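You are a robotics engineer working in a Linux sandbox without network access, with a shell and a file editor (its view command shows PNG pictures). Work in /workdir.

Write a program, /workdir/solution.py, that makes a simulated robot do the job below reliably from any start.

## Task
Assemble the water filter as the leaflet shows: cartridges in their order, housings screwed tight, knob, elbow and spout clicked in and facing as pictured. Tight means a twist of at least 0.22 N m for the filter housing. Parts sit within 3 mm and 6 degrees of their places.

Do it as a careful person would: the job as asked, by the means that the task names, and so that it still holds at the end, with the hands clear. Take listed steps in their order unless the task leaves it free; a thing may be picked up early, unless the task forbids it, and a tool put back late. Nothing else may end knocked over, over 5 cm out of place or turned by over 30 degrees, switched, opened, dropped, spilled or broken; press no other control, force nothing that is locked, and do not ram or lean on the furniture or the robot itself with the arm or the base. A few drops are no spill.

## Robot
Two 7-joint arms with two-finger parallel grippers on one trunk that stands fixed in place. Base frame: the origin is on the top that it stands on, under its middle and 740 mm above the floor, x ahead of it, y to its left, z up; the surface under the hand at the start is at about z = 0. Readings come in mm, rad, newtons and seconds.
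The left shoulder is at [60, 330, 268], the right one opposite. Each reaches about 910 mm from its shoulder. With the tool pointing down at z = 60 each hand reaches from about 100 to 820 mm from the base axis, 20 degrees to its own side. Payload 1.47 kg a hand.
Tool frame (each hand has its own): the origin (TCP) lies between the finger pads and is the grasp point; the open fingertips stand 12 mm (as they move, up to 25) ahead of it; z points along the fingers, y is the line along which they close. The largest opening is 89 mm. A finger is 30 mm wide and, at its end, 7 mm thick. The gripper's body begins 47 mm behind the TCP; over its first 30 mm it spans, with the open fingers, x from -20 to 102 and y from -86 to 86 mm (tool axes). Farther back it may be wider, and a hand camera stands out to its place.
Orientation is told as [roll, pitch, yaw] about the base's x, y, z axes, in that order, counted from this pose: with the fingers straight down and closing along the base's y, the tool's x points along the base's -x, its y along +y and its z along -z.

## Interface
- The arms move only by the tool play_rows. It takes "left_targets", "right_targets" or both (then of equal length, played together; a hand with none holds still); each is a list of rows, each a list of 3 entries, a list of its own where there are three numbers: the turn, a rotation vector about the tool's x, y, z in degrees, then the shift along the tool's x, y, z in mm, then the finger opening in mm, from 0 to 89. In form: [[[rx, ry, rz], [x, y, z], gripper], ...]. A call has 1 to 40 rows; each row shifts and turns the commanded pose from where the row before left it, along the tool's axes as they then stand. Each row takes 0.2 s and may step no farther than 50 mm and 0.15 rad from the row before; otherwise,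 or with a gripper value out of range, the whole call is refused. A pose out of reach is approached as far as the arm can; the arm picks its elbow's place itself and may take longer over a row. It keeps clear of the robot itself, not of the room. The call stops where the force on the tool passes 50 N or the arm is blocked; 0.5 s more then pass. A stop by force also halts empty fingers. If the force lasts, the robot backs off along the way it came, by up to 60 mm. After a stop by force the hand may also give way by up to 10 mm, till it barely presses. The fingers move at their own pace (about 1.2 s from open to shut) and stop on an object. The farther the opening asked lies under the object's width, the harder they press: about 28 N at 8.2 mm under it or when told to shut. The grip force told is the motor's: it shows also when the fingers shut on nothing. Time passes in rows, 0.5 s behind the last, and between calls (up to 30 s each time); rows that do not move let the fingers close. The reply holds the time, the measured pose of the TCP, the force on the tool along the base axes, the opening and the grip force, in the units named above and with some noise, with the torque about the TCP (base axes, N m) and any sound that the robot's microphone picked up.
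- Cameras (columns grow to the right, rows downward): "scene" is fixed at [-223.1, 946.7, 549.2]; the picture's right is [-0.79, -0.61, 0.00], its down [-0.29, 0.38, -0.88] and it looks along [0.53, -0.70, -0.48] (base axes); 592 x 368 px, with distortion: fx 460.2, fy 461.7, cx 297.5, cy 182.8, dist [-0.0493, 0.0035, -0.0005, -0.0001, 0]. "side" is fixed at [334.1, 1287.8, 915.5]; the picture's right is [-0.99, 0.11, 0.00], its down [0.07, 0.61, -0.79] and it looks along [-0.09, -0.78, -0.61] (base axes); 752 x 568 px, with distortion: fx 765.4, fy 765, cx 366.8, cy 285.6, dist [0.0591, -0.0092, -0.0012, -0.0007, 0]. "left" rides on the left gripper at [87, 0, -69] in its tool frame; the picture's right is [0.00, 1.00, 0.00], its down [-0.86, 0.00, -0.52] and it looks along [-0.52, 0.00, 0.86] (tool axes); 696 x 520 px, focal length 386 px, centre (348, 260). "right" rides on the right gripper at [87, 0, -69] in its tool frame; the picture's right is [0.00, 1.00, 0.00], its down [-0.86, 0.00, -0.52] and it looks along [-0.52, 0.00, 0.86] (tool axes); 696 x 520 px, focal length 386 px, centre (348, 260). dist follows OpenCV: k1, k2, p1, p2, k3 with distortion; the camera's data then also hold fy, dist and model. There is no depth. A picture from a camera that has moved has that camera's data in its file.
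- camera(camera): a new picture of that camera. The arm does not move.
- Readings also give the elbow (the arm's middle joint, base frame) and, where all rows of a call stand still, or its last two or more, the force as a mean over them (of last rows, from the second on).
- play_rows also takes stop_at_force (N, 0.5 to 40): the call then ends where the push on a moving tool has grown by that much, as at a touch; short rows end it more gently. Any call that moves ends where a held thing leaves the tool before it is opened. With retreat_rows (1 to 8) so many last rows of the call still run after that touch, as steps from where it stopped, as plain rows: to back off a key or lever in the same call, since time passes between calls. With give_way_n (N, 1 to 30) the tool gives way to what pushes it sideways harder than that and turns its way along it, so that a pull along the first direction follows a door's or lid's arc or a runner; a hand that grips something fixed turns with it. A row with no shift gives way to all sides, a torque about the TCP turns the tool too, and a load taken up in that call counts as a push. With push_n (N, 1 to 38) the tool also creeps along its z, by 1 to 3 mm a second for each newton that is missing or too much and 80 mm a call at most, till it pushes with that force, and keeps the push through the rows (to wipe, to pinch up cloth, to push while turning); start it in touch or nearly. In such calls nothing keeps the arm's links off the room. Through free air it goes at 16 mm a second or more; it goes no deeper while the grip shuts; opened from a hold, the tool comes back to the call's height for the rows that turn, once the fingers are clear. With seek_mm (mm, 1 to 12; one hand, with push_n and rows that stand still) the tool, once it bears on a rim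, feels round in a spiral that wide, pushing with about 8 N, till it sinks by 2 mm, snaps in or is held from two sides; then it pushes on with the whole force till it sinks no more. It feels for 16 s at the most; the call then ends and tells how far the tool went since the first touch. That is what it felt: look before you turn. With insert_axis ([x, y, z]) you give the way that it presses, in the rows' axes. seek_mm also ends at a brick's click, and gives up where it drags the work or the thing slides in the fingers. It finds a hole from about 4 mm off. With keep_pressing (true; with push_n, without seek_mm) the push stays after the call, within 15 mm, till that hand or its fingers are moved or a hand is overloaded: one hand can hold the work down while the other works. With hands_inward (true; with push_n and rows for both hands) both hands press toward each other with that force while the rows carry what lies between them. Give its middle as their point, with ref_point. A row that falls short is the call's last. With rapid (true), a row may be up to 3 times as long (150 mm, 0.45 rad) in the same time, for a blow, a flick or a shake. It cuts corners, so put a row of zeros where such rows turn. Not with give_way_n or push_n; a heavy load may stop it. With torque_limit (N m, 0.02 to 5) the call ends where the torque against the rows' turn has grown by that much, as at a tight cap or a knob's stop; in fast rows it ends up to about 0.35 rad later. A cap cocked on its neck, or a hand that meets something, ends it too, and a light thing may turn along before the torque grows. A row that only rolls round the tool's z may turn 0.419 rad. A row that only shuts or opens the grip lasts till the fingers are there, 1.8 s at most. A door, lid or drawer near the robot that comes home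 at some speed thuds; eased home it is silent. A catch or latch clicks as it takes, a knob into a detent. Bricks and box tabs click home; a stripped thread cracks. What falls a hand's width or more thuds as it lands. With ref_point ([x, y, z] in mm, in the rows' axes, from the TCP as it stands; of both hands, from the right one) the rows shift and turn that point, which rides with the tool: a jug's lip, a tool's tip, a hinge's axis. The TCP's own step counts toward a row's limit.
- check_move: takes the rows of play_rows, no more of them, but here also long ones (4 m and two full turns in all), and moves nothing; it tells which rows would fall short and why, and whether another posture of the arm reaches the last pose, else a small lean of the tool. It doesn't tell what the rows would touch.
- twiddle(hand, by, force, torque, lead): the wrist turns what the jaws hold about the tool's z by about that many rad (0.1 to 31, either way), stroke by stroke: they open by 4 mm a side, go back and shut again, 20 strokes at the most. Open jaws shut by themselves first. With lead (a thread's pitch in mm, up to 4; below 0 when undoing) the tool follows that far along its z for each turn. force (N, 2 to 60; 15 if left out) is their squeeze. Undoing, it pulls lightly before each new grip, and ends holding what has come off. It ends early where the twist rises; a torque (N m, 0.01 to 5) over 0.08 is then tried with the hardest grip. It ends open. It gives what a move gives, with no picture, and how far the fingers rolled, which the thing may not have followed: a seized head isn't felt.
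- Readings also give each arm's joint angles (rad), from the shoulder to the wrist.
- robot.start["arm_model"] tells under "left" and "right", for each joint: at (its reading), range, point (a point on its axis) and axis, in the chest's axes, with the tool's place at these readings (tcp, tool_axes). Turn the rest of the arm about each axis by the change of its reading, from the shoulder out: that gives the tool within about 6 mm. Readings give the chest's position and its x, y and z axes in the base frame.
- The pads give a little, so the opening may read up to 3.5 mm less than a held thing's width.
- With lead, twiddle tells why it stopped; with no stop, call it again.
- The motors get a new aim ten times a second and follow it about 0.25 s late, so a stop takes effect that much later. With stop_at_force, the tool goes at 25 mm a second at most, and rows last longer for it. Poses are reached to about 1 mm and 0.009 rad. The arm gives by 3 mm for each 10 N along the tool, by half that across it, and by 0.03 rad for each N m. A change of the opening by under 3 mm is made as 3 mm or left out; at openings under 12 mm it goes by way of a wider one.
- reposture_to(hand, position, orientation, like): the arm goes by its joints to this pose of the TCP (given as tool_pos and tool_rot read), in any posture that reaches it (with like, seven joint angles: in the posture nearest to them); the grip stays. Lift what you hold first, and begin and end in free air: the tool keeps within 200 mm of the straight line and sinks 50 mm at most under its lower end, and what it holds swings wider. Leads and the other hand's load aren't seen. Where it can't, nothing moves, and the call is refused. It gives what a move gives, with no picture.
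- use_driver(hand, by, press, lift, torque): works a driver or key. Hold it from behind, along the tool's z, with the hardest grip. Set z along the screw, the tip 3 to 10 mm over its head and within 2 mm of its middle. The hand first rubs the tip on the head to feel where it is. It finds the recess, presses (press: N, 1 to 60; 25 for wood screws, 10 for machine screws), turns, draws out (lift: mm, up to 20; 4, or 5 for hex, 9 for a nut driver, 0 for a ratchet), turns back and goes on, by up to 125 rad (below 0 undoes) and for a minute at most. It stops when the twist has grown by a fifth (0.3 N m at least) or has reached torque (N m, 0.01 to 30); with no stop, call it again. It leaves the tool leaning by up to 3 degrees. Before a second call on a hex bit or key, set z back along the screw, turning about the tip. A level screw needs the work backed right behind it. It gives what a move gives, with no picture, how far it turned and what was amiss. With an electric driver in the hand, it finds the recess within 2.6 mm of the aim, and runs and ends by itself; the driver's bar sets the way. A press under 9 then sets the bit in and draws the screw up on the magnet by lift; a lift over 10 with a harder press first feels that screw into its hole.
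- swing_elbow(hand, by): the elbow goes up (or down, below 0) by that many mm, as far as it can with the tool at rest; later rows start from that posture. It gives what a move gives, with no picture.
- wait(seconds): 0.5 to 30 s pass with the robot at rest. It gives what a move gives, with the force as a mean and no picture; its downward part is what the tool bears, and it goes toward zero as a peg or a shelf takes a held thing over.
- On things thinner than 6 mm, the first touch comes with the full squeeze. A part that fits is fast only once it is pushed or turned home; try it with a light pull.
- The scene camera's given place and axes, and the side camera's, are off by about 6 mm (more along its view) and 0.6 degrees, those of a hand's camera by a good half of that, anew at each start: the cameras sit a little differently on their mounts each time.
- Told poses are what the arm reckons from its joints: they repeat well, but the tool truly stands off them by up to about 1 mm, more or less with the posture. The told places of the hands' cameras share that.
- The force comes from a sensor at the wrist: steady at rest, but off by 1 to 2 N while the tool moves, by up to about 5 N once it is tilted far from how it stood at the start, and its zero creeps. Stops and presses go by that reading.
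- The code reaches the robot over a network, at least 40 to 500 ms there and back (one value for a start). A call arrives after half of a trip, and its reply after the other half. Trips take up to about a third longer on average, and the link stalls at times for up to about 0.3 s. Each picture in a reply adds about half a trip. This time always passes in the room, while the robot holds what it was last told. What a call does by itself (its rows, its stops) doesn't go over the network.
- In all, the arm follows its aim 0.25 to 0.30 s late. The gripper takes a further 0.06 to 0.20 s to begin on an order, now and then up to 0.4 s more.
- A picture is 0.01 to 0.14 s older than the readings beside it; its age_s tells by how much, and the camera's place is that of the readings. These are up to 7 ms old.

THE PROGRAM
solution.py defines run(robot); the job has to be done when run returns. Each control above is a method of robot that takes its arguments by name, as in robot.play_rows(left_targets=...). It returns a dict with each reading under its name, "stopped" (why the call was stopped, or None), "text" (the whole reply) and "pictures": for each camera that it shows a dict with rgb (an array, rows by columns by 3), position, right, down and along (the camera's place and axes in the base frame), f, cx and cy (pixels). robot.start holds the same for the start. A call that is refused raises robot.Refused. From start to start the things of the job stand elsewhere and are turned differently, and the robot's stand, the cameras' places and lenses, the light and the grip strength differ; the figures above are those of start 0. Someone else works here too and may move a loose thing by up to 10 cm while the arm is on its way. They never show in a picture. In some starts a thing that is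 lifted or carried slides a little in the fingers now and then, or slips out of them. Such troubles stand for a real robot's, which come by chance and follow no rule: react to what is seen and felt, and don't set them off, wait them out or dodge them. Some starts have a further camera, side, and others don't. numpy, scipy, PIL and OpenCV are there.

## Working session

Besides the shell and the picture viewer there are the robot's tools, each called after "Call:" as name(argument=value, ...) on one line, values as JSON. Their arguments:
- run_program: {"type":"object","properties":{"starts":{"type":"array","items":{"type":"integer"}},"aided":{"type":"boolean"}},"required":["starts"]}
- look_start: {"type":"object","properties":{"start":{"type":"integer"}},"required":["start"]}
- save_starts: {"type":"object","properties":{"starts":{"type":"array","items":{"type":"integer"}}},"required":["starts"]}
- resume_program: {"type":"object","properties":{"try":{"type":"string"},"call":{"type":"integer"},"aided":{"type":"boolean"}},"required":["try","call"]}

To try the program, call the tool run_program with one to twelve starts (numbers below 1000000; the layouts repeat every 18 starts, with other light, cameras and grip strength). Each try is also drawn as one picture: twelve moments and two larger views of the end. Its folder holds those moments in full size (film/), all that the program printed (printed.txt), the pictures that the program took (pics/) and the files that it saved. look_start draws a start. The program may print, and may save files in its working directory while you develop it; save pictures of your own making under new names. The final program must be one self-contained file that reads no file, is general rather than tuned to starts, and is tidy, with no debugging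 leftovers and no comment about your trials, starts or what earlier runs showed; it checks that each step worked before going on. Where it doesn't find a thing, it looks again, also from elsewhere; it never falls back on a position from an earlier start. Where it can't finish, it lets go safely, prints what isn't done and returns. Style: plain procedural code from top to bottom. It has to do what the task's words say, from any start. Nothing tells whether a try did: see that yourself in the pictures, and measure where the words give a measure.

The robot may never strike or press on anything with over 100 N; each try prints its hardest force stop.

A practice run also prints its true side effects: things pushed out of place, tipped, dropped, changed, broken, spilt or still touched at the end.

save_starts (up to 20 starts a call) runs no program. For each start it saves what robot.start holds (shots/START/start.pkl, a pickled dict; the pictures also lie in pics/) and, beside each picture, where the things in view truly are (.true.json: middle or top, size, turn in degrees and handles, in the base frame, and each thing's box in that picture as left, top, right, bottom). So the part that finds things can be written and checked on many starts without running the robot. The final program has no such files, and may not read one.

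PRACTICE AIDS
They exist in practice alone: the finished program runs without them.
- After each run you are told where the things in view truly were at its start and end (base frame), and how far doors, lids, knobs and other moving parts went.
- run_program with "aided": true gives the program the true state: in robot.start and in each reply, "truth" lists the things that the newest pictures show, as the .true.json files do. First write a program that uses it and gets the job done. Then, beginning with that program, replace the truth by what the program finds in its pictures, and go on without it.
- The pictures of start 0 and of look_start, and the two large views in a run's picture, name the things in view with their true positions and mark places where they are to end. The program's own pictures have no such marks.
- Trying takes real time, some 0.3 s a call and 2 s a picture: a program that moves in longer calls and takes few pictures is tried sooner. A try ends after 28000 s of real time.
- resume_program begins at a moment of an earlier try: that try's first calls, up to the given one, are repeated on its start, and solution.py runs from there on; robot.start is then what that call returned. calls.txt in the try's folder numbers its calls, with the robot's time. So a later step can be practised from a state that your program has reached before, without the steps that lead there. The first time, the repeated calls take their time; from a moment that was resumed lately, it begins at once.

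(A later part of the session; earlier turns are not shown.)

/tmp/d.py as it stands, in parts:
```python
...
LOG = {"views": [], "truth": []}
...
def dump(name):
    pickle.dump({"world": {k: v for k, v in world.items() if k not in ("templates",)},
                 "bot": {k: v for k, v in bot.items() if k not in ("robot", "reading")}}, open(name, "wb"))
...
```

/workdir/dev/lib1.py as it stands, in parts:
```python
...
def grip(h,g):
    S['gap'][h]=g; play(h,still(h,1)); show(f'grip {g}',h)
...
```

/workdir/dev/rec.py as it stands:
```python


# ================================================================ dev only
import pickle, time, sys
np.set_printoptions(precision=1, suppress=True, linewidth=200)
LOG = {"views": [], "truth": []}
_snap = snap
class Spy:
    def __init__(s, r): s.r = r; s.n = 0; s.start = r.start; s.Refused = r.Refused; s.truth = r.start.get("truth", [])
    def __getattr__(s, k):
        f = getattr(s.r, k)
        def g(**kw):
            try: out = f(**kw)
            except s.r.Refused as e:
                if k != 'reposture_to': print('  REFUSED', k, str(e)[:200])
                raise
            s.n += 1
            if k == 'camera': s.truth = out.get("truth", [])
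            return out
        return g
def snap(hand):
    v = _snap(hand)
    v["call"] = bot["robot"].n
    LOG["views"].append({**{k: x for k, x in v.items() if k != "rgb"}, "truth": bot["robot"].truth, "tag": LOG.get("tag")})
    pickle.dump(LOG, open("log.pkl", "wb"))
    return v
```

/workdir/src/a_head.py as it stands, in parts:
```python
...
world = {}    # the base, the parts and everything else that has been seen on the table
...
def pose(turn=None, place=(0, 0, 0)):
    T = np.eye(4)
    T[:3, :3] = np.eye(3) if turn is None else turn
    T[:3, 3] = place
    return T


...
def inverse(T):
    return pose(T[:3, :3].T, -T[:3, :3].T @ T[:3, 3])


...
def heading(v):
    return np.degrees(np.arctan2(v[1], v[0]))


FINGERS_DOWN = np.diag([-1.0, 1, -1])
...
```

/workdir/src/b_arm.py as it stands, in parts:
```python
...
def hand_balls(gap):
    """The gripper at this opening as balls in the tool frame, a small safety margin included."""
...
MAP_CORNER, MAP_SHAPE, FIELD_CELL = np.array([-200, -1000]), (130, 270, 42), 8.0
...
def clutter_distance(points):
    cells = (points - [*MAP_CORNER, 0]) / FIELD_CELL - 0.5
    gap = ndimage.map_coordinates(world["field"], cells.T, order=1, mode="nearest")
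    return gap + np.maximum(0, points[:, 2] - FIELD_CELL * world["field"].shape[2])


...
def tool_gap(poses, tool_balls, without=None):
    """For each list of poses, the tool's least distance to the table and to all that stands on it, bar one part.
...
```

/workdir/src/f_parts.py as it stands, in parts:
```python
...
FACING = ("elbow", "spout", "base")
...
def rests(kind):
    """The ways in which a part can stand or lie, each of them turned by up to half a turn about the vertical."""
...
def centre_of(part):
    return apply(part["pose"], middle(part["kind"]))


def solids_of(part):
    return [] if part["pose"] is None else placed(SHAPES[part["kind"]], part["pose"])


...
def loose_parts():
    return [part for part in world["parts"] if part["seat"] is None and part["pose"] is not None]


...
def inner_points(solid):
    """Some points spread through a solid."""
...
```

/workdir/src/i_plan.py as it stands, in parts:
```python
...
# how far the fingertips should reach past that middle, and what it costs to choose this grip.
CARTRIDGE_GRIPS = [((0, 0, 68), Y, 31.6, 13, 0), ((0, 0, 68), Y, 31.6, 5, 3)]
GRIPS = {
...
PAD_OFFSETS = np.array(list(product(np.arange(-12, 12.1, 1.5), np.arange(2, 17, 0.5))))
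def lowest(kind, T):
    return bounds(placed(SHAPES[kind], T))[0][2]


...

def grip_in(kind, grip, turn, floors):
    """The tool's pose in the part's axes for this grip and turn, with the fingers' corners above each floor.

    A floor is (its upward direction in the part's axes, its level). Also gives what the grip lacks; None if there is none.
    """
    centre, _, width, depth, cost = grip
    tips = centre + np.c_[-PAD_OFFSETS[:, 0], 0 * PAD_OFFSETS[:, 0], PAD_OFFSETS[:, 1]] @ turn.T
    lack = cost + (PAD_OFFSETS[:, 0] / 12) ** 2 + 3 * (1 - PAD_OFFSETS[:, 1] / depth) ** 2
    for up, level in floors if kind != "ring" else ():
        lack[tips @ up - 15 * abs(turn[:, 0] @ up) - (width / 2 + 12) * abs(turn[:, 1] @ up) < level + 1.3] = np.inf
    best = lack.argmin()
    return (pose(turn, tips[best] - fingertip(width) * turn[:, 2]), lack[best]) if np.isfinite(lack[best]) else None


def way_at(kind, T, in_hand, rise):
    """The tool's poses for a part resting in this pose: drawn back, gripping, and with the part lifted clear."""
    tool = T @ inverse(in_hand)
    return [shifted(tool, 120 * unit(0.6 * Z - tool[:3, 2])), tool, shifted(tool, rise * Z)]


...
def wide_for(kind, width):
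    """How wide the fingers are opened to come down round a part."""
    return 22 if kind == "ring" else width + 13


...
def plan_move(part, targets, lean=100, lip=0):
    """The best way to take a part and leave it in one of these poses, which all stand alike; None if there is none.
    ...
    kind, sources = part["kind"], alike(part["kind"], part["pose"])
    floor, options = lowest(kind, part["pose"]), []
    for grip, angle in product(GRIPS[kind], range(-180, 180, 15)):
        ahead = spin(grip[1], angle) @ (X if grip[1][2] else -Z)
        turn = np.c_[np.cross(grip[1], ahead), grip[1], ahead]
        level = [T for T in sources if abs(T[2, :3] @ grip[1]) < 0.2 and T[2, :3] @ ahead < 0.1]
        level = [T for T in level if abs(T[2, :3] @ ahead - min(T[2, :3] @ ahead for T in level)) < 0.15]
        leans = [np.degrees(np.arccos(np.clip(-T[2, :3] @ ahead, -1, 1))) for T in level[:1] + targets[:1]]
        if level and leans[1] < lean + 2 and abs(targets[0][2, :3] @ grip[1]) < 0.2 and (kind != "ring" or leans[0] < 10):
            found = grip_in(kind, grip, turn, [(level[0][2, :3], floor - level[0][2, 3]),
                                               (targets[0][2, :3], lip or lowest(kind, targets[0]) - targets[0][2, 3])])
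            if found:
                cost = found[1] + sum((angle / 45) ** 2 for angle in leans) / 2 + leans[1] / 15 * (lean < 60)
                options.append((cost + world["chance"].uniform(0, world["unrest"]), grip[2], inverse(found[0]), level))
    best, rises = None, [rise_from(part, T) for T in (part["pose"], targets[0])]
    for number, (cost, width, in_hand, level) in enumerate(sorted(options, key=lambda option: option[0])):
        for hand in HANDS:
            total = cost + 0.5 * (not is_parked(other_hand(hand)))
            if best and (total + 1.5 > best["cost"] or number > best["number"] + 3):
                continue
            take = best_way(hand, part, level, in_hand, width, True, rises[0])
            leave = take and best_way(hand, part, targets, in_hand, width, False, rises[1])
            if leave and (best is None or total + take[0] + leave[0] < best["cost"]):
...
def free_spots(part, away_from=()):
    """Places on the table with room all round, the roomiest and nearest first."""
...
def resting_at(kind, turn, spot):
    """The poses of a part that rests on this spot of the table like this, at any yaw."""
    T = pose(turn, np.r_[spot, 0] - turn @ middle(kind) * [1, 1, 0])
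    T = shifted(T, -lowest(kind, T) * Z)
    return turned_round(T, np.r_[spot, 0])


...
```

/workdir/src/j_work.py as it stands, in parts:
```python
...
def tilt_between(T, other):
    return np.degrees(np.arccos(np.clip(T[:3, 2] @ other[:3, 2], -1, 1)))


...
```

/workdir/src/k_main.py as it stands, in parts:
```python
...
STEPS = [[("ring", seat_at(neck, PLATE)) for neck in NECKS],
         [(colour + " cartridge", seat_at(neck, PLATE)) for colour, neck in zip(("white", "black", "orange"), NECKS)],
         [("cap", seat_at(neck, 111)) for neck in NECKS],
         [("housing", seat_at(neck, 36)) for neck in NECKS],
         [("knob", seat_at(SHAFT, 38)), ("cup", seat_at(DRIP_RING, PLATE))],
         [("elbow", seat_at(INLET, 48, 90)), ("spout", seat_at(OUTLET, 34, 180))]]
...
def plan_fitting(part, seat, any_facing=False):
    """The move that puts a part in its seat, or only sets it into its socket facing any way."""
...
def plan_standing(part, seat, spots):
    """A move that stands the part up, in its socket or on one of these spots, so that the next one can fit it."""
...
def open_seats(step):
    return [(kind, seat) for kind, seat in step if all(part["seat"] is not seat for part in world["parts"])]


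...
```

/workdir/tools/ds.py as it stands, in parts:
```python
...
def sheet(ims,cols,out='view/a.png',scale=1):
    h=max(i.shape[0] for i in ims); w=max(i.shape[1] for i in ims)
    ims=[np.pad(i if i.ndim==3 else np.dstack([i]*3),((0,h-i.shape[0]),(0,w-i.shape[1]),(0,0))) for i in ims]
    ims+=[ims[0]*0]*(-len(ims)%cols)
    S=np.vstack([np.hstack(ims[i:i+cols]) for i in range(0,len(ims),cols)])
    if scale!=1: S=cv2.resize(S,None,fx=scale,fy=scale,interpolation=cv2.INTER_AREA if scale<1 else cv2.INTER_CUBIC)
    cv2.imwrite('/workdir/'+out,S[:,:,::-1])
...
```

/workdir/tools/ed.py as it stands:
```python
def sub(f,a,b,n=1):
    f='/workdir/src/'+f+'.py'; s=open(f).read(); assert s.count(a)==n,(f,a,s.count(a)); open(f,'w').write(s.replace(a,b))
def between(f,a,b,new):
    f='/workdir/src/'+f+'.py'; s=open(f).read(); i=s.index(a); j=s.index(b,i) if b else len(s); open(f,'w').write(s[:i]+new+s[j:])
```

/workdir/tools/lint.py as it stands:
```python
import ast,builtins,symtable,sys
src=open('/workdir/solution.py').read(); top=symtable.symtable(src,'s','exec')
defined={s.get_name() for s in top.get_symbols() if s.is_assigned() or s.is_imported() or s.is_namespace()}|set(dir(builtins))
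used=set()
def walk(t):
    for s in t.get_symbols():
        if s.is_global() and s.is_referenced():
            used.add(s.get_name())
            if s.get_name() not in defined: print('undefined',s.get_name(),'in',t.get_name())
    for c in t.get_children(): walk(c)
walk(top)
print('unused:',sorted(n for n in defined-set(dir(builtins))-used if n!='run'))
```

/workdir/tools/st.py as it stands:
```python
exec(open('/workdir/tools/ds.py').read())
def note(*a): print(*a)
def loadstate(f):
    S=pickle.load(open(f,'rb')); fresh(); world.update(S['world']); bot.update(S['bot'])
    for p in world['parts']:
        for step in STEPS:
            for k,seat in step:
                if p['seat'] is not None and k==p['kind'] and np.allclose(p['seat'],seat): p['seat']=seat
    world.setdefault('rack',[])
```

```bash
cat /tmp/a.txt /tmp/b.txt
```

```text
no hand can get at the housing
no hand can get at the housing
6 state 106s LEFT ['housing', 'knob', 'cup'] DRAW [82. -9.  0.] | housi*T l 29>60 c7 | housi*T r 15>15 c9 | LOOKROUND | knob*T r 0>0 c1
13 truth 46s LEFT [] ring l 0>0 c12 | housi*T r 30>30 c13 | elbow*S l 15>75 c21 | elbow l 0>0 c14
no hand can get at the elbow
no hand can get at the elbow
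16 truth 87s LEFT ['elbow'] ring l 0>0 c8 | housi*T r 0>90 c8 | housi*T r 30>60 c8
missing cap
missing cap
10 state 5s LEFT ['cap', 'housing', 'housing'] black l 30>30 c8
no hand can get at the knob
no hand can get at the knob
5 state 135s LEFT ['knob', 'elbow', 'spout'] housi*T l 30>60 c8
9 state 42s LEFT [] cap*T l 60>60 c11 | housi*T l 1>90 c7 | elbow*T r 15>15 c23 | elbow*S l 15>75 c14
8 state 123s LEFT [] cap l 30>30 c8 | housi*T r 0>0 c8 | housi*T l 0>0 c18 | elbow*S l 15>75 c14
0 state 55s LEFT [] cap l 30>30 c8 | housi*T l 1>90 c7 | housi*T l 30>60 c9 | housi*T r 15>75 c11 | elbow*S l 15>75 c21 | elbow l 0>0 c11
1 state 58s LEFT [] housi*T l 1>90 c8 | housi*T l 0>90 c10 | housi*T l 14>15 c15 | elbow*S l 15>75 c15
3 state 84s LEFT [] housi*T r 14>75 c7 | housi*T r 15>75 c9 | housi*T l 15>15 c10 | elbow*T r 0>0 c14 | elbow*S l 15>75 c11
4 state 62s LEFT [] housi*T l 14>15 c11 | housi*T r 16>15 c34 | housi*T l 0>90 c14 | elbow*T r 0>0 c13 | elbow*S l 15>75 c12
7 state 142s LEFT [] housi*T l 30>30 c10 | housi*T r 15>15 c21 | knob l 0>0 c7 | elbow*T l 0>0 c13 | elbow*S l 15>75 c11
no hand can get at the elbow
no hand can get at the elbow
11 state 84s LEFT ['elbow'] housi*T l 15>75 c7 | LOOKROUND
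12 state 33s LEFT [] elbow*S l 15>75 c15
14 truth 46s LEFT [] housi*T r 45>45 c8 | elbow*T r 0>0 c12 | elbow*S l 15>75 c11
```

```bash
cd /workdir && sleep 100; tail -n 3 /tmp/a.txt /tmp/b.txt; cat >> tools/t31.py <<'EOF'
    if open_seats(chain(*STEPS)): pickle.dump({'world':{k:v for k,v in world.items() if k!='templates'},'bot':bot},open('/tmp/stuck%d.pkl'%s,'wb'))
EOF
(timeout 450 python tools/t31.py 6 16 -v > /tmp/a.txt 2>&1 & timeout 450 python tools/t31.py 5 11 -v > /tmp/b.txt 2>&1; wait); cat /tmp/a.txt /tmp/b.txt
```

```text
==> /tmp/a.txt <==
9 state 42s LEFT [] cap*T l 60>60 c11 | housi*T l 1>90 c7 | elbow*T r 15>15 c23 | elbow*S l 15>75 c14
8 state 123s LEFT [] cap l 30>30 c8 | housi*T r 0>0 c8 | housi*T l 0>0 c18 | elbow*S l 15>75 c14
15 state 45s LEFT [] housi*T l 15>75 c9 | knob l 15>15 c8 | elbow*S l 15>75 c11

==> /tmp/b.txt <==
12 state 33s LEFT [] elbow*S l 15>75 c15
14 truth 46s LEFT [] housi*T r 45>45 c8 | elbow*T r 0>0 c12 | elbow*S l 15>75 c11
17 truth 39s LEFT [] housi*T r 30>60 c7 | housi*T l 0>90 c10 | housi*T r 30>30 c20 | elbow*S l 15>75 c13
no hand can get at the housing
no hand can get at the housing
6 state 109s LEFT ['housing', 'knob', 'cup'] ring l 0>0 c3 | ring l 0>0 c6 | DRAW [82. -9.  0.] | ring l 0>0 c6 | white l 15>15 c2 | black l 0>0 c0 | orang l 0>0 c1 | cap l 0>0 c3 | cap l 0>0 c4 | cap l 15>15 c6 | housi*T l 29>60 c7 | housi l 0>0 c2 | housi*T r 15>15 c9 | housi*T l 30>60 c5 | housi l 0>0 c2 | LOOKROUND | knob*T r 0>0 c1
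no hand can get at the elbow
no hand can get at the elbow
16 truth 81s LEFT ['elbow'] ring l 0>0 c3 | ring l 0>0 c5 | ring l 0>0 c8 | white l 30>30 c5 | black l 0>0 c0 | orang l 0>0 c1 | cap l 0>0 c3 | cap r 0>0 c5 | cap l 15>15 c5 | housi*T r 45>45 c5 | housi l 0>0 c2 | housi*T r 0>90 c8 | housi r 0>0 c2 | housi*T r 30>60 c8 | housi r 0>0 c2 | knob r 0>0 c2 | cup l 0>0 c3 | spout r 0>0 c0
no hand can get at the elbow
no hand can get at the elbow
2 state 143s LEFT ['elbow'] cap l 30>30 c8 | housi*T r 44>45 c8 | housi*T r 15>15 c12 | housi*T r 16>15 c15 | LOOKROUND
no hand can get at the knob
no hand can get at the knob
5 state 139s LEFT ['knob', 'elbow', 'spout'] ring l 0>0 c3 | ring l 0>0 c3 | ring l 0>0 c5 | white l 15>15 c3 | black l 0>0 c0 | orang l 0>0 c0 | cap l 0>0 c3 | cap l 0>0 c3 | cap l 0>0 c3 | housi l 1>0 c2 | housi*T l 45>45 c6 | housi l 0>0 c2 | housi*T l 30>60 c8 | housi l 0>0 c2 | cup l 1>0 c3
no hand can get at the elbow
no hand can get at the elbow
11 state 75s LEFT ['elbow'] ring l 0>0 c4 | ring l 0>0 c6 | ring l 0>0 c7 | white l 0>0 c1 | black l 0>0 c0 | orang l 0>0 c1 | cap l 0>0 c3 | cap l 0>0 c3 | cap r 0>0 c4 | housi*T l 30>60 c5 | housi l 0>0 c2 | housi*T l 30>60 c6 | housi l 0>0 c2 | housi*T l 15>75 c7 | housi l 0>0 c2 | knob r 15>15 c4 | cup r 1>0 c3 | spout r 0>0 c0 | LOOKROUND
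```

```bash
cd /workdir; ls /tmp/stuck*; cat > tools/t32.py <<'EOF'
exec(open('/workdir/tools/st.py').read())
def note(*a): pass
s=int(sys.argv[1]); kind=sys.argv[2]
loadstate('/tmp/stuck%d.pkl'%s); world['unrest']=0
part=[p for p in loose_parts() if p['kind']==kind][0]; seat=[st for k,st in open_seats(chain(*STEPS)) if k==kind][0]
print(kind,centre_of(part),'z',part['pose'][:3,2],'x',part['pose'][:3,0],'base',world['base']['pose'][:3,3],heading(world['base']['pose'][:3,0]))
print([(p['kind'],centre_of(p).round()) for p in loose_parts()], 'clutter',clutter_distance(centre_of(part)[None]+np.array([0,40,80,150])[:,None]*Z))
_bw=best_way
def best_way(hand,part,poses,in_hand,width,taking,rise):
    r=_bw(hand,part,poses,in_hand,width,taking,rise)
    if taking or '-l' in sys.argv:
        balls=hand_balls((wide_for if taking else loose_for)(kind,width)); ways=np.array([way_at(kind,T,in_hand,rise) for T in poses])
        a=tool_gap(ways,balls,part); b=tool_gap(ways,hand_balls(width),part); k=np.minimum(a,b).argmax()
        print(' ','take' if taking else '   leave',hand,'w',width,'lean %.0f'%tilt_between(ways[0,1],pose(FINGERS_DOWN)),'n',len(poses),'open %.1f closed %.1f'%(a[k],b[k]),'nfree',(np.minimum(a,b)>0).sum(),'->',r and round(r[0],1))
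    return r
print('fitting'); print(bool(plan_fitting(part,seat)))
if kind in FACING: print('socket'); print(bool(plan_fitting(part,seat,True)))
print('clearing'); turn = max(rests(part["kind"]), key=lambda rest: rest[2] @ part["pose"][2, :3])
print(bool(plan_move(part, resting_at(kind,turn,free_spots(part)[0]))))
EOF
python tools/t32.py 11 elbow -l | cut -c1-200
```

```text
/tmp/stuck11.pkl
/tmp/stuck16.pkl
/tmp/stuck5.pkl
/tmp/stuck6.pkl
elbow [ 336.05 -273.75    8.57] z [-0.01 -1.    0.  ] x [-1.    0.01 -0.  ] base [294.96  95.1    0.  ] -0.002756036096939399
[('elbow', array([ 336., -274.,    9.]))] clutter [30.25 30.25 30.25 30.25]
fitting
  take left w 34.6 lean 90 n 1 open -96.4 closed -96.4 nfree 0 -> None
  take right w 34.6 lean 90 n 1 open -96.4 closed -96.4 nfree 0 -> None
  take left w 34.6 lean 90 n 1 open -51.4 closed -51.4 nfree 0 -> None
  take right w 34.6 lean 90 n 1 open -51.4 closed -51.4 nfree 0 -> None
  take left w 34.6 lean 75 n 1 open -67.4 closed -67.4 nfree 0 -> None
  take right w 34.6 lean 75 n 1 open -67.4 closed -67.4 nfree 0 -> None
  take left w 34.6 lean 75 n 1 open -50.0 closed -50.0 nfree 0 -> None
  take right w 34.6 lean 75 n 1 open -50.0 closed -50.0 nfree 0 -> None
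False
socket
  take left w 34.6 lean 0 n 1 open -32.0 closed -32.0 nfree 0 -> None
  take right w 34.6 lean 0 n 1 open -32.0 closed -32.0 nfree 0 -> None
  take left w 34.6 lean 0 n 1 open -34.0 closed -34.0 nfree 0 -> None
  take right w 34.6 lean 0 n 1 open -34.0 closed -34.0 nfree 0 -> None
  take left w 34.6 lean 75 n 1 open -67.4 closed -67.4 nfree 0 -> None
  take right w 34.6 lean 75 n 1 open -67.4 closed -67.4 nfree 0 -> None
  take left w 34.6 lean 75 n 1 open -50.0 closed -50.0 nfree 0 -> None
  take right w 34.6 lean 75 n 1 open -50.0 closed -50.0 nfree 0 -> None
  take left w 34.6 lean 90 n 1 open -96.4 closed -96.4 nfree 0 -> None
  take right w 34.6 lean 90 n 1 open -96.4 closed -96.4 nfree 0 -> None
  take left w 34.6 lean 90 n 1 open -51.4 closed -51.4 nfree 0 -> None
  take right w 34.6 lean 90 n 1 open -51.4 closed -51.4 nfree 0 -> None
  take left w 34.6 lean 15 n 1 open -48.0 closed -48.0 nfree 0 -> None
  take right w 34.6 lean 15 n 1 open -48.0 closed -48.0 nfree 0 -> None
  take left w 34.6 lean 15 n 1 open -48.0 closed -48.0 nfree 0 -> None
  take right w 34.6 lean 15 n 1 open -48.0 closed -48.0 nfree 0 -> None
False
clearing
  take left w 34.6 lean 0 n 1 open -32.0 closed -32.0 nfree 0 -> None
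  take right w 34.6 lean 0 n 1 open -32.0 closed -32.0 nfree 0 -> None
  take left w 34.6 lean 0 n 1 open -34.0 closed -34.0 nfree 0 -> None
  take right w 34.6 lean 0 n 1 open -34.0 closed -34.0 nfree 0 -> None
  take left w 34.6 lean 15 n 1 open -48.4 closed -48.4 nfree 0 -> None
  take right w 34.6 lean 15 n 1 open -48.4 closed -48.4 nfree 0 -> None
  take left w 34.6 lean 15 n 1 open -48.4 closed -48.4 nfree 0 -> None
  take right w 34.6 lean 15 n 1 open -48.4 closed -48.4 nfree 0 -> None
  take left w 34.6 lean 15 n 1 open -32.0 closed -32.0 nfree 0 -> None
  take right w 34.6 lean 15 n 1 open -32.0 closed -32.0 nfree 0 -> None
  take left w 34.6 lean 15 n 1 open -18.9 closed -18.9 nfree 0 -> None
  take right w 34.6 lean 15 n 1 open -18.9 closed -18.9 nfree 0 -> None
  take left w 34.6 lean 30 n 1 open -48.0 closed -48.0 nfree 0 -> None
  take right w 34.6 lean 30 n 1 open -48.0 closed -48.0 nfree 0 -> None
  take left w 34.6 lean 30 n 1 open -48.0 closed -48.0 nfree 0 -> None
  take right w 34.6 lean 30 n 1 open -48.0 closed -48.0 nfree 0 -> None
  take left w 34.6 lean 30 n 1 open -32.0 closed -32.0 nfree 0 -> None
  take right w 34.6 lean 30 n 1 open -32.0 closed -32.0 nfree 0 -> None
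  take left w 34.6 lean 30 n 1 open -4.7 closed -5.3 nfree 0 -> None
  take right w 34.6 lean 30 n 1 open -4.7 closed -5.3 nfree 0 -> None
  take left w 34.6 lean 45 n 1 open -9.4 closed -9.4 nfree 0 -> None
  take right w 34.6 lean 45 n 1 open -9.4 closed -9.4 nfree 0 -> None
  take left w 34.6 lean 45 n 1 open -3.7 closed -4.1 nfree 0 -> None
  take right w 34.6 lean 45 n 1 open -3.7 closed -4.1 nfree 0 -> None
  take left w 34.6 lean 45 n 1 open -38.5 closed -38.5 nfree 0 -> None
  take right w 34.6 lean 45 n 1 open -38.5 closed -38.5 nfree 0 -> None
  take left w 34.6 lean 45 n 1 open -50.0 closed -50.0 nfree 0 -> None
  take right w 34.6 lean 45 n 1 open -50.0 closed -50.0 nfree 0 -> None
  take left w 34.6 lean 60 n 1 open -47.1 closed -47.1 nfree 0 -> None
  take right w 34.6 lean 60 n 1 open -47.1 closed -47.1 nfree 0 -> None
  take left w 34.6 lean 60 n 1 open -50.0 closed -50.0 nfree 0 -> None
  take right w 34.6 lean 60 n 1 open -50.0 closed -50.0 nfree 0 -> None
  take left w 34.6 lean 60 n 1 open -14.0 closed -14.0 nfree 0 -> None
  take right w 34.6 lean 60 n 1 open -14.0 closed -14.0 nfree 0 -> None
  take left w 34.6 lean 60 n 1 open -36.3 closed -36.3 nfree 0 -> None
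  take right w 34.6 lean 60 n 1 open -36.3 closed -36.3 nfree 0 -> None
  take left w 40.1 lean 0 n 1 open -29.7 closed -29.7 nfree 0 -> None
  take right w 40.1 lean 0 n 1 open -29.7 closed -29.7 nfree 0 -> None
  take left w 40.1 lean 0 n 1 open -29.7 closed -29.7 nfree 0 -> None
  take right w 40.1 lean 0 n 1 open -29.7 closed -29.7 nfree 0 -> None
  take left w 34.6 lean 75 n 1 open -68.0 closed -68.0 nfree 0 -> None
  take right w 34.6 lean 75 n 1 open -68.0 closed -68.0 nfree 0 -> None
  take left w 34.6 lean 75 n 1 open -50.0 closed -50.0 nfree 0 -> None
  take right w 34.6 lean 75 n 1 open -50.0 closed -50.0 nfree 0 -> None
  take left w 34.6 lean 75 n 1 open -35.9 closed -35.9 nfree 0 -> None
  take right w 34.6 lean 75 n 1 open -35.9 closed -35.9 nfree 0 -> None
  take left w 34.6 lean 75 n 1 open -68.1 closed -68.1 nfree 0 -> None
  take right w 34.6 lean 75 n 1 open -68.1 closed -68.1 nfree 0 -> None
  take left w 40.1 lean 15 n 1 open -30.1 closed -30.1 nfree 0 -> None
  take right w 40.1 lean 15 n 1 open -30.1 closed -30.1 nfree 0 -> None
  take left w 40.1 lean 15 n 1 open -30.1 closed -30.1 nfree 0 -> None
  take right w 40.1 lean 15 n 1 open -30.1 closed -30.1 nfree 0 -> None
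  take left w 40.1 lean 15 n 1 open -29.4 closed -29.4 nfree 0 -> None
  take right w 40.1 lean 15 n 1 open -29.4 closed -29.4 nfree 0 -> None
  take left w 40.1 lean 15 n 1 open -29.4 closed -29.4 nfree 0 -> None
  take right w 40.1 lean 15 n 1 open -29.4 closed -29.4 nfree 0 -> None
  take left w 40.1 lean 30 n 1 open -30.3 closed -30.3 nfree 0 -> None
  take right w 40.1 lean 30 n 1 open -30.3 closed -30.3 nfree 0 -> None
  take left w 40.1 lean 30 n 1 open -30.3 closed -30.3 nfree 0 -> None
  take right w 40.1 lean 30 n 1 open -30.3 closed -30.3 nfree 0 -> None
  take left w 40.1 lean 30 n 1 open -29.1 closed -29.1 nfree 0 -> None
  take right w 40.1 lean 30 n 1 open -29.1 closed -29.1 nfree 0 -> None
  take left w 40.1 lean 30 n 1 open -29.1 closed -29.1 nfree 0 -> None
  take right w 40.1 lean 30 n 1 open -29.1 closed -29.1 nfree 0 -> None
  take left w 34.6 lean 90 n 1 open -96.4 closed -96.4 nfree 0 -> None
  take right w 34.6 lean 90 n 1 open -96.4 closed -96.4 nfree 0 -> None
  take left w 34.6 lean 90 n 1 open -51.4 closed -51.4 nfree 0 -> None
  take right w 34.6 lean 90 n 1 open -51.4 closed -51.4 nfree 0 -> None
  take left w 34.6 lean 90 n 1 open -51.4 closed -51.4 nfree 0 -> None
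  take right w 34.6 lean 90 n 1 open -51.4 closed -51.4 nfree 0 -> None
  take left w 34.6 lean 90 n 1 open -96.4 closed -96.4 nfree 0 -> None
  take right w 34.6 lean 90 n 1 open -96.4 closed -96.4 nfree 0 -> None
  take left w 40.1 lean 45 n 1 open -20.6 closed -20.6 nfree 0 -> None
  take right w 40.1 lean 45 n 1 open -20.6 closed -20.6 nfree 0 -> None
  take left w 40.1 lean 45 n 1 open -27.4 closed -27.4 nfree 0 -> None
  take right w 40.1 lean 45 n 1 open -27.4 closed -27.4 nfree 0 -> None
  take left w 40.1 lean 45 n 1 open -28.0 closed -28.0 nfree 0 -> None
  take right w 40.1 lean 45 n 1 open -28.0 closed -28.0 nfree 0 -> None
  take left w 40.1 lean 45 n 1 open -19.0 closed -19.0 nfree 0 -> None
  take right w 40.1 lean 45 n 1 open -19.0 closed -19.0 nfree 0 -> None
  take left w 40.1 lean 60 n 1 open -36.4 closed -36.4 nfree 0 -> None
  take right w 40.1 lean 60 n 1 open -36.4 closed -36.4 nfree 0 -> None
  take left w 40.1 lean 60 n 1 open -19.0 closed -19.0 nfree 0 -> None
  take right w 40.1 lean 60 n 1 open -19.0 closed -19.0 nfree 0 -> None
  take left w 40.1 lean 60 n 1 open -27.0 closed -27.0 nfree 0 -> None
  take right w 40.1 lean 60 n 1 open -27.0 closed -27.0 nfree 0 -> None
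  take left w 40.1 lean 60 n 1 open -36.6 closed -36.6 nfree 0 -> None
  take right w 40.1 lean 60 n 1 open -36.6 closed -36.6 nfree 0 -> None
  take left w 40.1 lean 75 n 1 open -67.5 closed -67.5 nfree 0 -> None
  take right w 40.1 lean 75 n 1 open -67.5 closed -67.5 nfree 0 -> None
  take left w 40.1 lean 75 n 1 open -19.0 closed -19.0 nfree 0 -> None
  take right w 40.1 lean 75 n 1 open -19.0 closed -19.0 nfree 0 -> None
  take left w 40.1 lean 75 n 1 open -59.4 closed -59.4 nfree 0 -> None
  take right w 40.1 lean 75 n 1 open -59.4 closed -59.4 nfree 0 -> None
  take left w 40.1 lean 75 n 1 open -67.7 closed -67.7 nfree 0 -> None
  take right w 40.1 lean 75 n 1 open -67.7 closed -67.7 nfree 0 -> None
  take left w 40.1 lean 90 n 1 open -96.3 closed -96.3 nfree 0 -> None
  take right w 40.1 lean 90 n 1 open -96.3 closed -96.3 nfree 0 -> None
  take left w 40.1 lean 90 n 1 open -51.3 closed -51.3 nfree 0 -> None
  take right w 40.1 lean 90 n 1 open -51.3 closed -51.3 nfree 0 -> None
  take left w 40.1 lean 90 n 1 open -96.5 closed -96.5 nfree 0 -> None
  take right w 40.1 lean 90 n 1 open -96.5 closed -96.5 nfree 0 -> None
  take left w 40.1 lean 90 n 1 open -77.5 closed -77.5 nfree 0 -> None
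  take right w 40.1 lean 90 n 1 open -77.5 closed -77.5 nfree 0 -> None
False
```

```bash
cd /workdir && cat > tools/hm.py <<'EOF'
# hm.py state ... : height maps with parts
exec(open('/workdir/tools/st.py').read())
ims=[]
for f in sys.argv[1:]:
    loadstate(f); H=world['heights'][5:115,45:205]
    im=cv2.applyColorMap(np.clip(H*255/250,0,255).astype(np.uint8),cv2.COLORMAP_JET)[:,:,::-1].copy(); im[H==0]=200
    im=cv2.resize(im,None,fx=4,fy=4,interpolation=cv2.INTER_NEAREST)
    for sol in world['fixed']+[s for p in world['parts'] for s in solids_of(p)]:
        P=np.vstack([inner_points(sol)]); c=((P[:,:2]-MAP_CORNER)/8-[5,45])*4
        cv2.polylines(im,[cv2.convexHull(c[:,::-1].astype(np.int32))],True,(0,0,0),1)
    im=im[::-1,::-1].copy(); cv2.putText(im,os.path.basename(f),(5,20),0,0.6,(255,255,255),2); ims.append(im)
sheet(ims,2)
EOF
python tools/hm.py /tmp/stuck6.pkl /tmp/stuck11.pkl /tmp/stuck5.pkl runs/025_start2/$(ls runs/025_start2 | grep state | sort -t_ -k2 -n | head -1)
```

```text
(no output)
```

View /workdir/view/a.png

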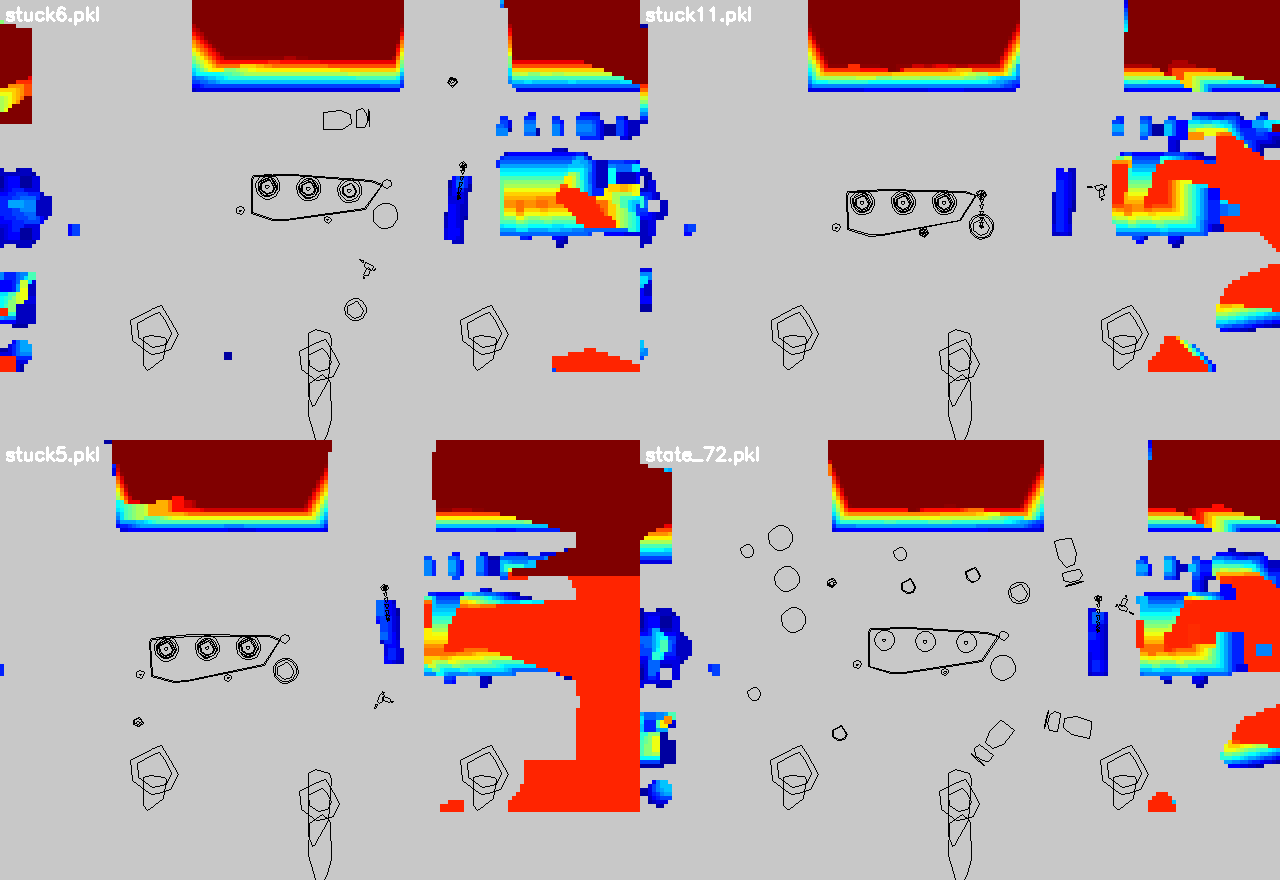

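```bash
cd /workdir && cat > tools/t32.py <<'EOF'
exec(open('/workdir/tools/st.py').read())
def note(*a): pass
s=int(sys.argv[1]); kind=sys.argv[2]
loadstate('/tmp/stuck%d.pkl'%s); world['unrest']=0
part=[p for p in loose_parts() if p['kind']==kind][0]; seat=[st for k,st in open_seats(chain(*STEPS)) if k==kind][0]
print(kind,centre_of(part),'z',part['pose'][:3,2],'x',part['pose'][:3,0],'base',world['base']['pose'][:3,3], 'clutter',clutter_distance(centre_of(part)[None]+np.array([0,40,80,150])[:,None]*Z))
_bw=best_way; LOG={}
def best_way(hand,part,poses,in_hand,width,taking,rise):
    r=_bw(hand,part,poses,in_hand,width,taking,rise)
    balls=hand_balls((wide_for if taking else loose_for)(kind,width)); ways=np.array([way_at(kind,T,in_hand,rise) for T in poses])
    a=np.minimum(tool_gap(ways,balls,part),tool_gap(ways,hand_balls(width),part))
    k=('take' if taking else 'leave',hand[0],round(tilt_between(ways[0,1],pose(FINGERS_DOWN))/15)*15)
    LOG[k]=max(LOG.get(k,(False,-99)),(bool(r),round(a.max())))
    return r
def show(name,r):
    print(name,bool(r))
    for t,h in product(('take','leave'),'lr'): print('   ',t,h,' '.join('%d:%d%s'%(k[2],v[1],'*'*v[0]) for k,v in sorted(LOG.items()) if k[:2]==(t,h)))
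    LOG.clear()
show('fitting',plan_fitting(part,seat))
show('standing',plan_standing(part,seat,free_spots(part))); print(np.array(free_spots(part)).round().tolist())
turn = max(rests(part["kind"]), key=lambda rest: rest[2] @ part["pose"][2, :3])
show('clearing',plan_move(part, resting_at(kind,turn,free_spots(part)[0])))
EOF
python tools/t32.py 6 housing; python tools/t32.py 5 knob;  python tools/t32.py 16 elbow
```

```text
housing [480.66 -49.06  25.76] z [ 0.07 -1.    0.02] x [-0.    0.02  1.  ] base [322.14   5.64   0.  ] clutter [55.73 66.87 77.09 94.79]
fitting False
    take l 90:-40
    take r 90:-40
    leave l 
    leave r 
standing False
    take l 0:-5 15:-8 30:-12 45:-15 60:-15 75:-8 90:-40
    take r 0:-5 15:-8 30:-12 45:-15 60:-15 75:-8 90:-40
    leave l 
    leave r 
[[456.0, -64.0], [436.0, 296.0], [156.0, 176.0], [456.0, -204.0], [456.0, 36.0], [536.0, 376.0], [436.0, 396.0], [176.0, 36.0]]
clearing False
    take l 0:-5 15:-6 30:-8 45:-8 60:-10 75:-13 90:-40
    take r 0:-5 15:-6 30:-8 45:-8 60:-10 75:-13 90:-40
    leave l 
    leave r 
knob [155.61 363.4   10.6 ] z [-0. -0.  1.] x [1. 0. 0.] base [284.17 207.13   0.  ] clutter [285.14 285.53 290.27 310.87]
fitting False
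    take l 0:-21 15:0
    take r 0:-21 15:0
    leave l 
    leave r 
standing False
    take l 0:-21 15:0 30:-2 45:-1 60:-8 75:-15 90:-50
    take r 0:-21 15:0 30:-2 45:-1 60:-8 75:-15 90:-50
    leave l 
    leave r 
[[97.0, 157.0], [97.0, 537.0], [437.0, 517.0], [437.0, 377.0], [437.0, 197.0], [537.0, 517.0], [377.0, 597.0], [477.0, 617.0]]
clearing False
    take l 0:-21 15:0 30:-2 45:-1 60:-8 75:-15 90:-50
    take r 0:-21 15:0 30:-2 45:-1 60:-8 75:-15 90:-50
    leave l 
    leave r 
elbow [  94.84 -230.68    8.3 ] z [-0.57  0.82  0.  ] x [0.82 0.57 0.  ] base [259.  -6.   0.] clutter [817.62 818.8  821.92 831.97]
fitting False
    take l 75:-50 90:-52
    take r 75:-50 90:-52
    leave l 
    leave r 
standing False
    take l 0:-20 15:-2 75:-50 90:-52
    take r 0:-20 15:-2 75:-50 90:-52
    leave l 
    leave r 
[[94.0, -136.0], [254.0, -316.0], [374.0, -276.0], [234.0, -416.0], [434.0, -36.0], [454.0, -136.0], [354.0, -376.0], [434.0, 104.0]]
clearing False
    take l 0:-23 15:-10 30:-10 45:-4 60:-37 75:-43 90:-52
    take r 0:-23 15:-10 30:-10 45:-4 60:-37 75:-43 90:-52
    leave l 
    leave r 
```

```bash
cd /workdir && cat > /tmp/e.py <<'EOF'
exec(open('/workdir/tools/ed.py').read())
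sub('i_plan','''CARTRIDGE_GRIPS = [((0, 0, 68), Y, 31.6, 13, 0), ((0, 0, 68), Y, 31.6, 5, 3)]''','''CARTRIDGE_GRIPS = [((0, 0, 68), Y, 31.6, 13, 0)]''')
sub('i_plan','''def grip_in(kind, grip, turn, floors):
    """The tool's pose in the part's axes for this grip and turn, with the fingers' corners above each floor.
''','''def grip_in(grip, turn, aside, floors):
    """The tool's pose in the part's axes for this grip and turn, about so far aside, with the fingers above each floor.
''')
sub('i_plan','''    lack = cost + (PAD_OFFSETS[:, 0] / 12) ** 2 + 3 * (1 - PAD_OFFSETS[:, 1] / depth) ** 2
    for up, level in floors if kind != "ring" else ():''','''    lack = cost + abs(aside) / 2.5 + ((PAD_OFFSETS[:, 0] - aside) / 12) ** 2 + 3 * (1 - PAD_OFFSETS[:, 1] / depth) ** 2
    for up, level in floors:''')
sub('i_plan','''        if level and leans[1] < lean + 2 and abs(targets[0][2, :3] @ grip[1]) < 0.2 and (kind != "ring" or leans[0] < 10):
            found = grip_in(kind, grip, turn, [(level[0][2, :3], floor - level[0][2, 3]),
                                               (targets[0][2, :3], lip or lowest(kind, targets[0]) - targets[0][2, 3])])
            if found:
                cost = found[1] + sum((angle / 45) ** 2 for angle in leans) / 2 + leans[1] / 15 * (lean < 60)
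                options.append((cost + world["chance"].uniform(0, world["unrest"]), grip[2], inverse(found[0]), level))
''','''        if not level or leans[1] > lean + 2 or abs(targets[0][2, :3] @ grip[1]) > 0.2 or kind == "ring" and leans[0] > 10:
            continue
        floors = [(level[0][2, :3], floor - level[0][2, 3]), (targets[0][2, :3], lip or lowest(kind, targets[0]) - targets[0][2, 3])]
        grips = [grip_in(grip, turn, 0, [])] if kind == "ring" else [grip_in(grip, turn, aside, floors) for aside in (0, 8, -8)]
        for tool, lack in filter(None, grips):
            cost = lack + sum((angle / 45) ** 2 for angle in leans) / 2 + leans[1] / 15 * (lean < 60)
            options.append((cost + world["chance"].uniform(0, world["unrest"]), grip[2], inverse(tool), level))
''')
sub('i_plan','''    return 22 if kind == "ring" else width + 13''','''    return 22 if kind == "ring" else width + 11''')
EOF
python /tmp/e.py; (python tools/t32.py 6 housing > /tmp/a.txt &  python tools/t32.py 5 knob;  python tools/t32.py 16 elbow; wait; cat /tmp/a.txt)
```

```text
knob [155.61 363.4   10.6 ] z [-0. -0.  1.] x [1. 0. 0.] base [284.17 207.13   0.  ] clutter [285.14 285.53 290.27 310.87]
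fitting False
    take l 0:-16 15:7
    take r 0:-16 15:7
    leave l 
    leave r 
standing True
    take l 0:44* 15:44* 30:2* 45:1* 60:-7 75:-15 90:-50
    take r 0:44* 15:44* 30:2 45:1 60:-7 75:-15 90:-50
    leave l 0:6* 15:6* 30:44* 45:44*
    leave r 0:6 15:6*
[[117.0, 157.0], [97.0, 597.0], [357.0, 557.0], [457.0, 477.0], [437.0, 297.0], [437.0, 617.0], [437.0, 177.0], [557.0, 537.0]]
clearing True
    take l 0:-16 15:7 30:2* 45:1* 60:-7 75:-15 90:-50
    take r 0:-16 15:7 30:2 45:1 60:-7 75:-15 90:-50
    leave l 30:39* 45:38*
    leave r 
elbow [  94.84 -230.68    8.3 ] z [-0.57  0.82  0.  ] x [0.82 0.57 0.  ] base [259.  -6.   0.] clutter [817.62 818.8  821.92 831.97]
fitting False
    take l 75:-50 90:-52
    take r 75:-50 90:-52
    leave l 
    leave r 
standing False
    take l 0:-16 15:-2 75:-50 90:-52
    take r 0:-16 15:-2 75:-50 90:-52
    leave l 
    leave r 
[[94.0, -136.0], [274.0, -296.0], [274.0, -416.0], [454.0, -96.0], [394.0, -276.0], [154.0, -476.0], [434.0, 4.0], [474.0, -196.0]]
clearing False
    take l 0:-16 15:-2 30:-6 45:-4 60:-37 75:-43 90:-52
    take r 0:-16 15:-2 30:-6 45:-4 60:-37 75:-43 90:-52
    leave l 
    leave r 
housing [480.66 -49.06  25.76] z [ 0.07 -1.    0.02] x [-0.    0.02  1.  ] base [322.14   5.64   0.  ] clutter [55.73 66.87 77.09 94.79]
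fitting False
    take l 90:-33
    take r 90:-33
    leave l 
    leave r 
standing False
    take l 0:-4 15:-6 30:-10 45:-2 60:-14 75:-1 90:-33
    take r 0:-4 15:-6 30:-10 45:-2 60:-14 75:-1 90:-33
    leave l 
    leave r 
[[416.0, 296.0], [156.0, 176.0], [456.0, -64.0], [456.0, -184.0], [436.0, 396.0], [536.0, 376.0], [456.0, 36.0], [176.0, 36.0]]
clearing False
    take l 0:-4 15:-5 30:-6 45:-1 60:-7 75:-6 90:-33
    take r 0:-4 15:-5 30:-6 45:-1 60:-7 75:-6 90:-33
    leave l 
    leave r 
```

```bash
cd /workdir && ls && wc -l src/* && cat tools/build.sh tools/dev.sh && cat dev/run1.py
```

```text
dev
pics
runs
shots
solution.py
src
start0
tools
view
   61 src/a_head.py
  261 src/b_arm.py
  169 src/c_move.py
   61 src/d_look.py
  159 src/e_fit.py
  100 src/f_parts.py
  249 src/g_find.py
  165 src/h_survey.py
  154 src/i_plan.py
  355 src/j_work.py
  277 src/k_main.py
 2011 total
#!/bin/sh
# build.sh [dev file]: joins the pieces into solution.py
cd /workdir
cat src/[a-z]_*.py $1 > solution.py
#!/bin/sh
# dev.sh [devfile [run call]]
cd /workdir; cat dev/rec.py dev/${1:-run1}.py > /tmp/d.py
tools/build.sh /tmp/d.py; python tools/lint.py
MOST_TROUBLES = 4

def fmt(a):
    if isinstance(a, np.ndarray): return "[" + " ".join("%.1f" % x for x in a.ravel()) + "]"
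    if isinstance(a, (float, np.floating)): return "%.2f" % a
    return str(a)
def note(*a): print("#%d t%.0f" % (bot["robot"].n, bot["reading"]["time_s"]), *map(fmt, a))
def dump(name):
    pickle.dump({"world": {k: v for k, v in world.items() if k not in ("templates",)},
                 "bot": {k: v for k, v in bot.items() if k not in ("robot", "reading")}}, open(name, "wb"))
_carry_out = carry_out
def carry_out(part, seat, plan):
    w, l = plan["take"][2][1], plan["leave"][2][1]
    LOG["tag"] = part["kind"]
    bot["aim"] = {h: tool_pose(h) for h in HANDS}; dump("state_%d.pkl" % bot["robot"].n) if DUMP else 0
    note("== MOVE", part["kind"], plan["hand"], plan["end"], plan["cost"], "lean %.0f>%.0f" % tuple(np.degrees(np.arccos(np.clip(-x[2, 2], -1, 1))) for x in (w, l)),
         centre_of(part), "->", plan["leave"][3][:3, 3])
    return _carry_out(part, seat, plan)
_survey = survey
def survey():
    LOG["tag"] = "survey"
    _survey()
    for p in world["parts"]: note("found", p["kind"], None if p["pose"] is None else centre_of(p))
DUMP = True
_begin = begin
def begin(robot):
    if robot.start["time_s"] < 1: return _begin(robot)
    import glob, os, re
    found = []
    for f in sorted(glob.glob("/workdir/runs/*/printed.txt")):
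        for n, t in re.findall(r"^#(\d+) t(\d+) == MOVE", open(f).read(), re.M):
            g = os.path.dirname(f) + "/state_%s.pkl" % n
            if abs(int(t) - robot.start["time_s"]) < 40 and os.path.exists(g):
                S = pickle.load(open(g, "rb"))
                found.append((round(sum(np.linalg.norm(S["bot"]["aim"][h][:3, 3] - robot.start[h + "_tool_pos"]) for h in HANDS) / 5), abs(int(t) - robot.start["time_s"]), -len(found), g, int(n), S))
    d, _, _, g, robot.n, S = min(found)
    print("resuming", g, d)
    world.update(S["world"], templates={}); bot.update(S["bot"], robot=robot, reading=robot.start)
    for p in world["parts"]:
        for step in STEPS:
            for k, seat in step:
                if p["seat"] is not None and k == p["kind"] and np.allclose(p["seat"][:2, 3], seat[:2, 3]): p["seat"] = seat
    world.setdefault("rack", []); world.setdefault("in doubt", False)
    move_base(world["base"]["pose"])
    play("left", still())
    globals()["survey"] = lambda: None
_run = run
def run(robot):
    try:
        _run(Spy(robot))
    except Exception:
        import traceback; traceback.print_exc(file=sys.stdout)
    note("END")
    print(" " * 3000)
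_advance = advance
def advance(kind, seat):
    k = next(k for k, step in enumerate(STEPS) if open_seats(step))
    if INSPECT and k != LOG.setdefault("step", k):
        LOG["step"] = k; LOG["tag"] = "inspect"; note("== INSPECT"); views = inspect()
        for step in STEPS[k:k + 1]:
            for kk, st in step:
                note("EMPTY"); is_seated({"kind": kk, "pose": None}, shifted(st, (kk in ("housing", *CLICKING)) * FITS[kk][1] * Z), views)
    return _advance(kind, seat)
INSPECT = True
```

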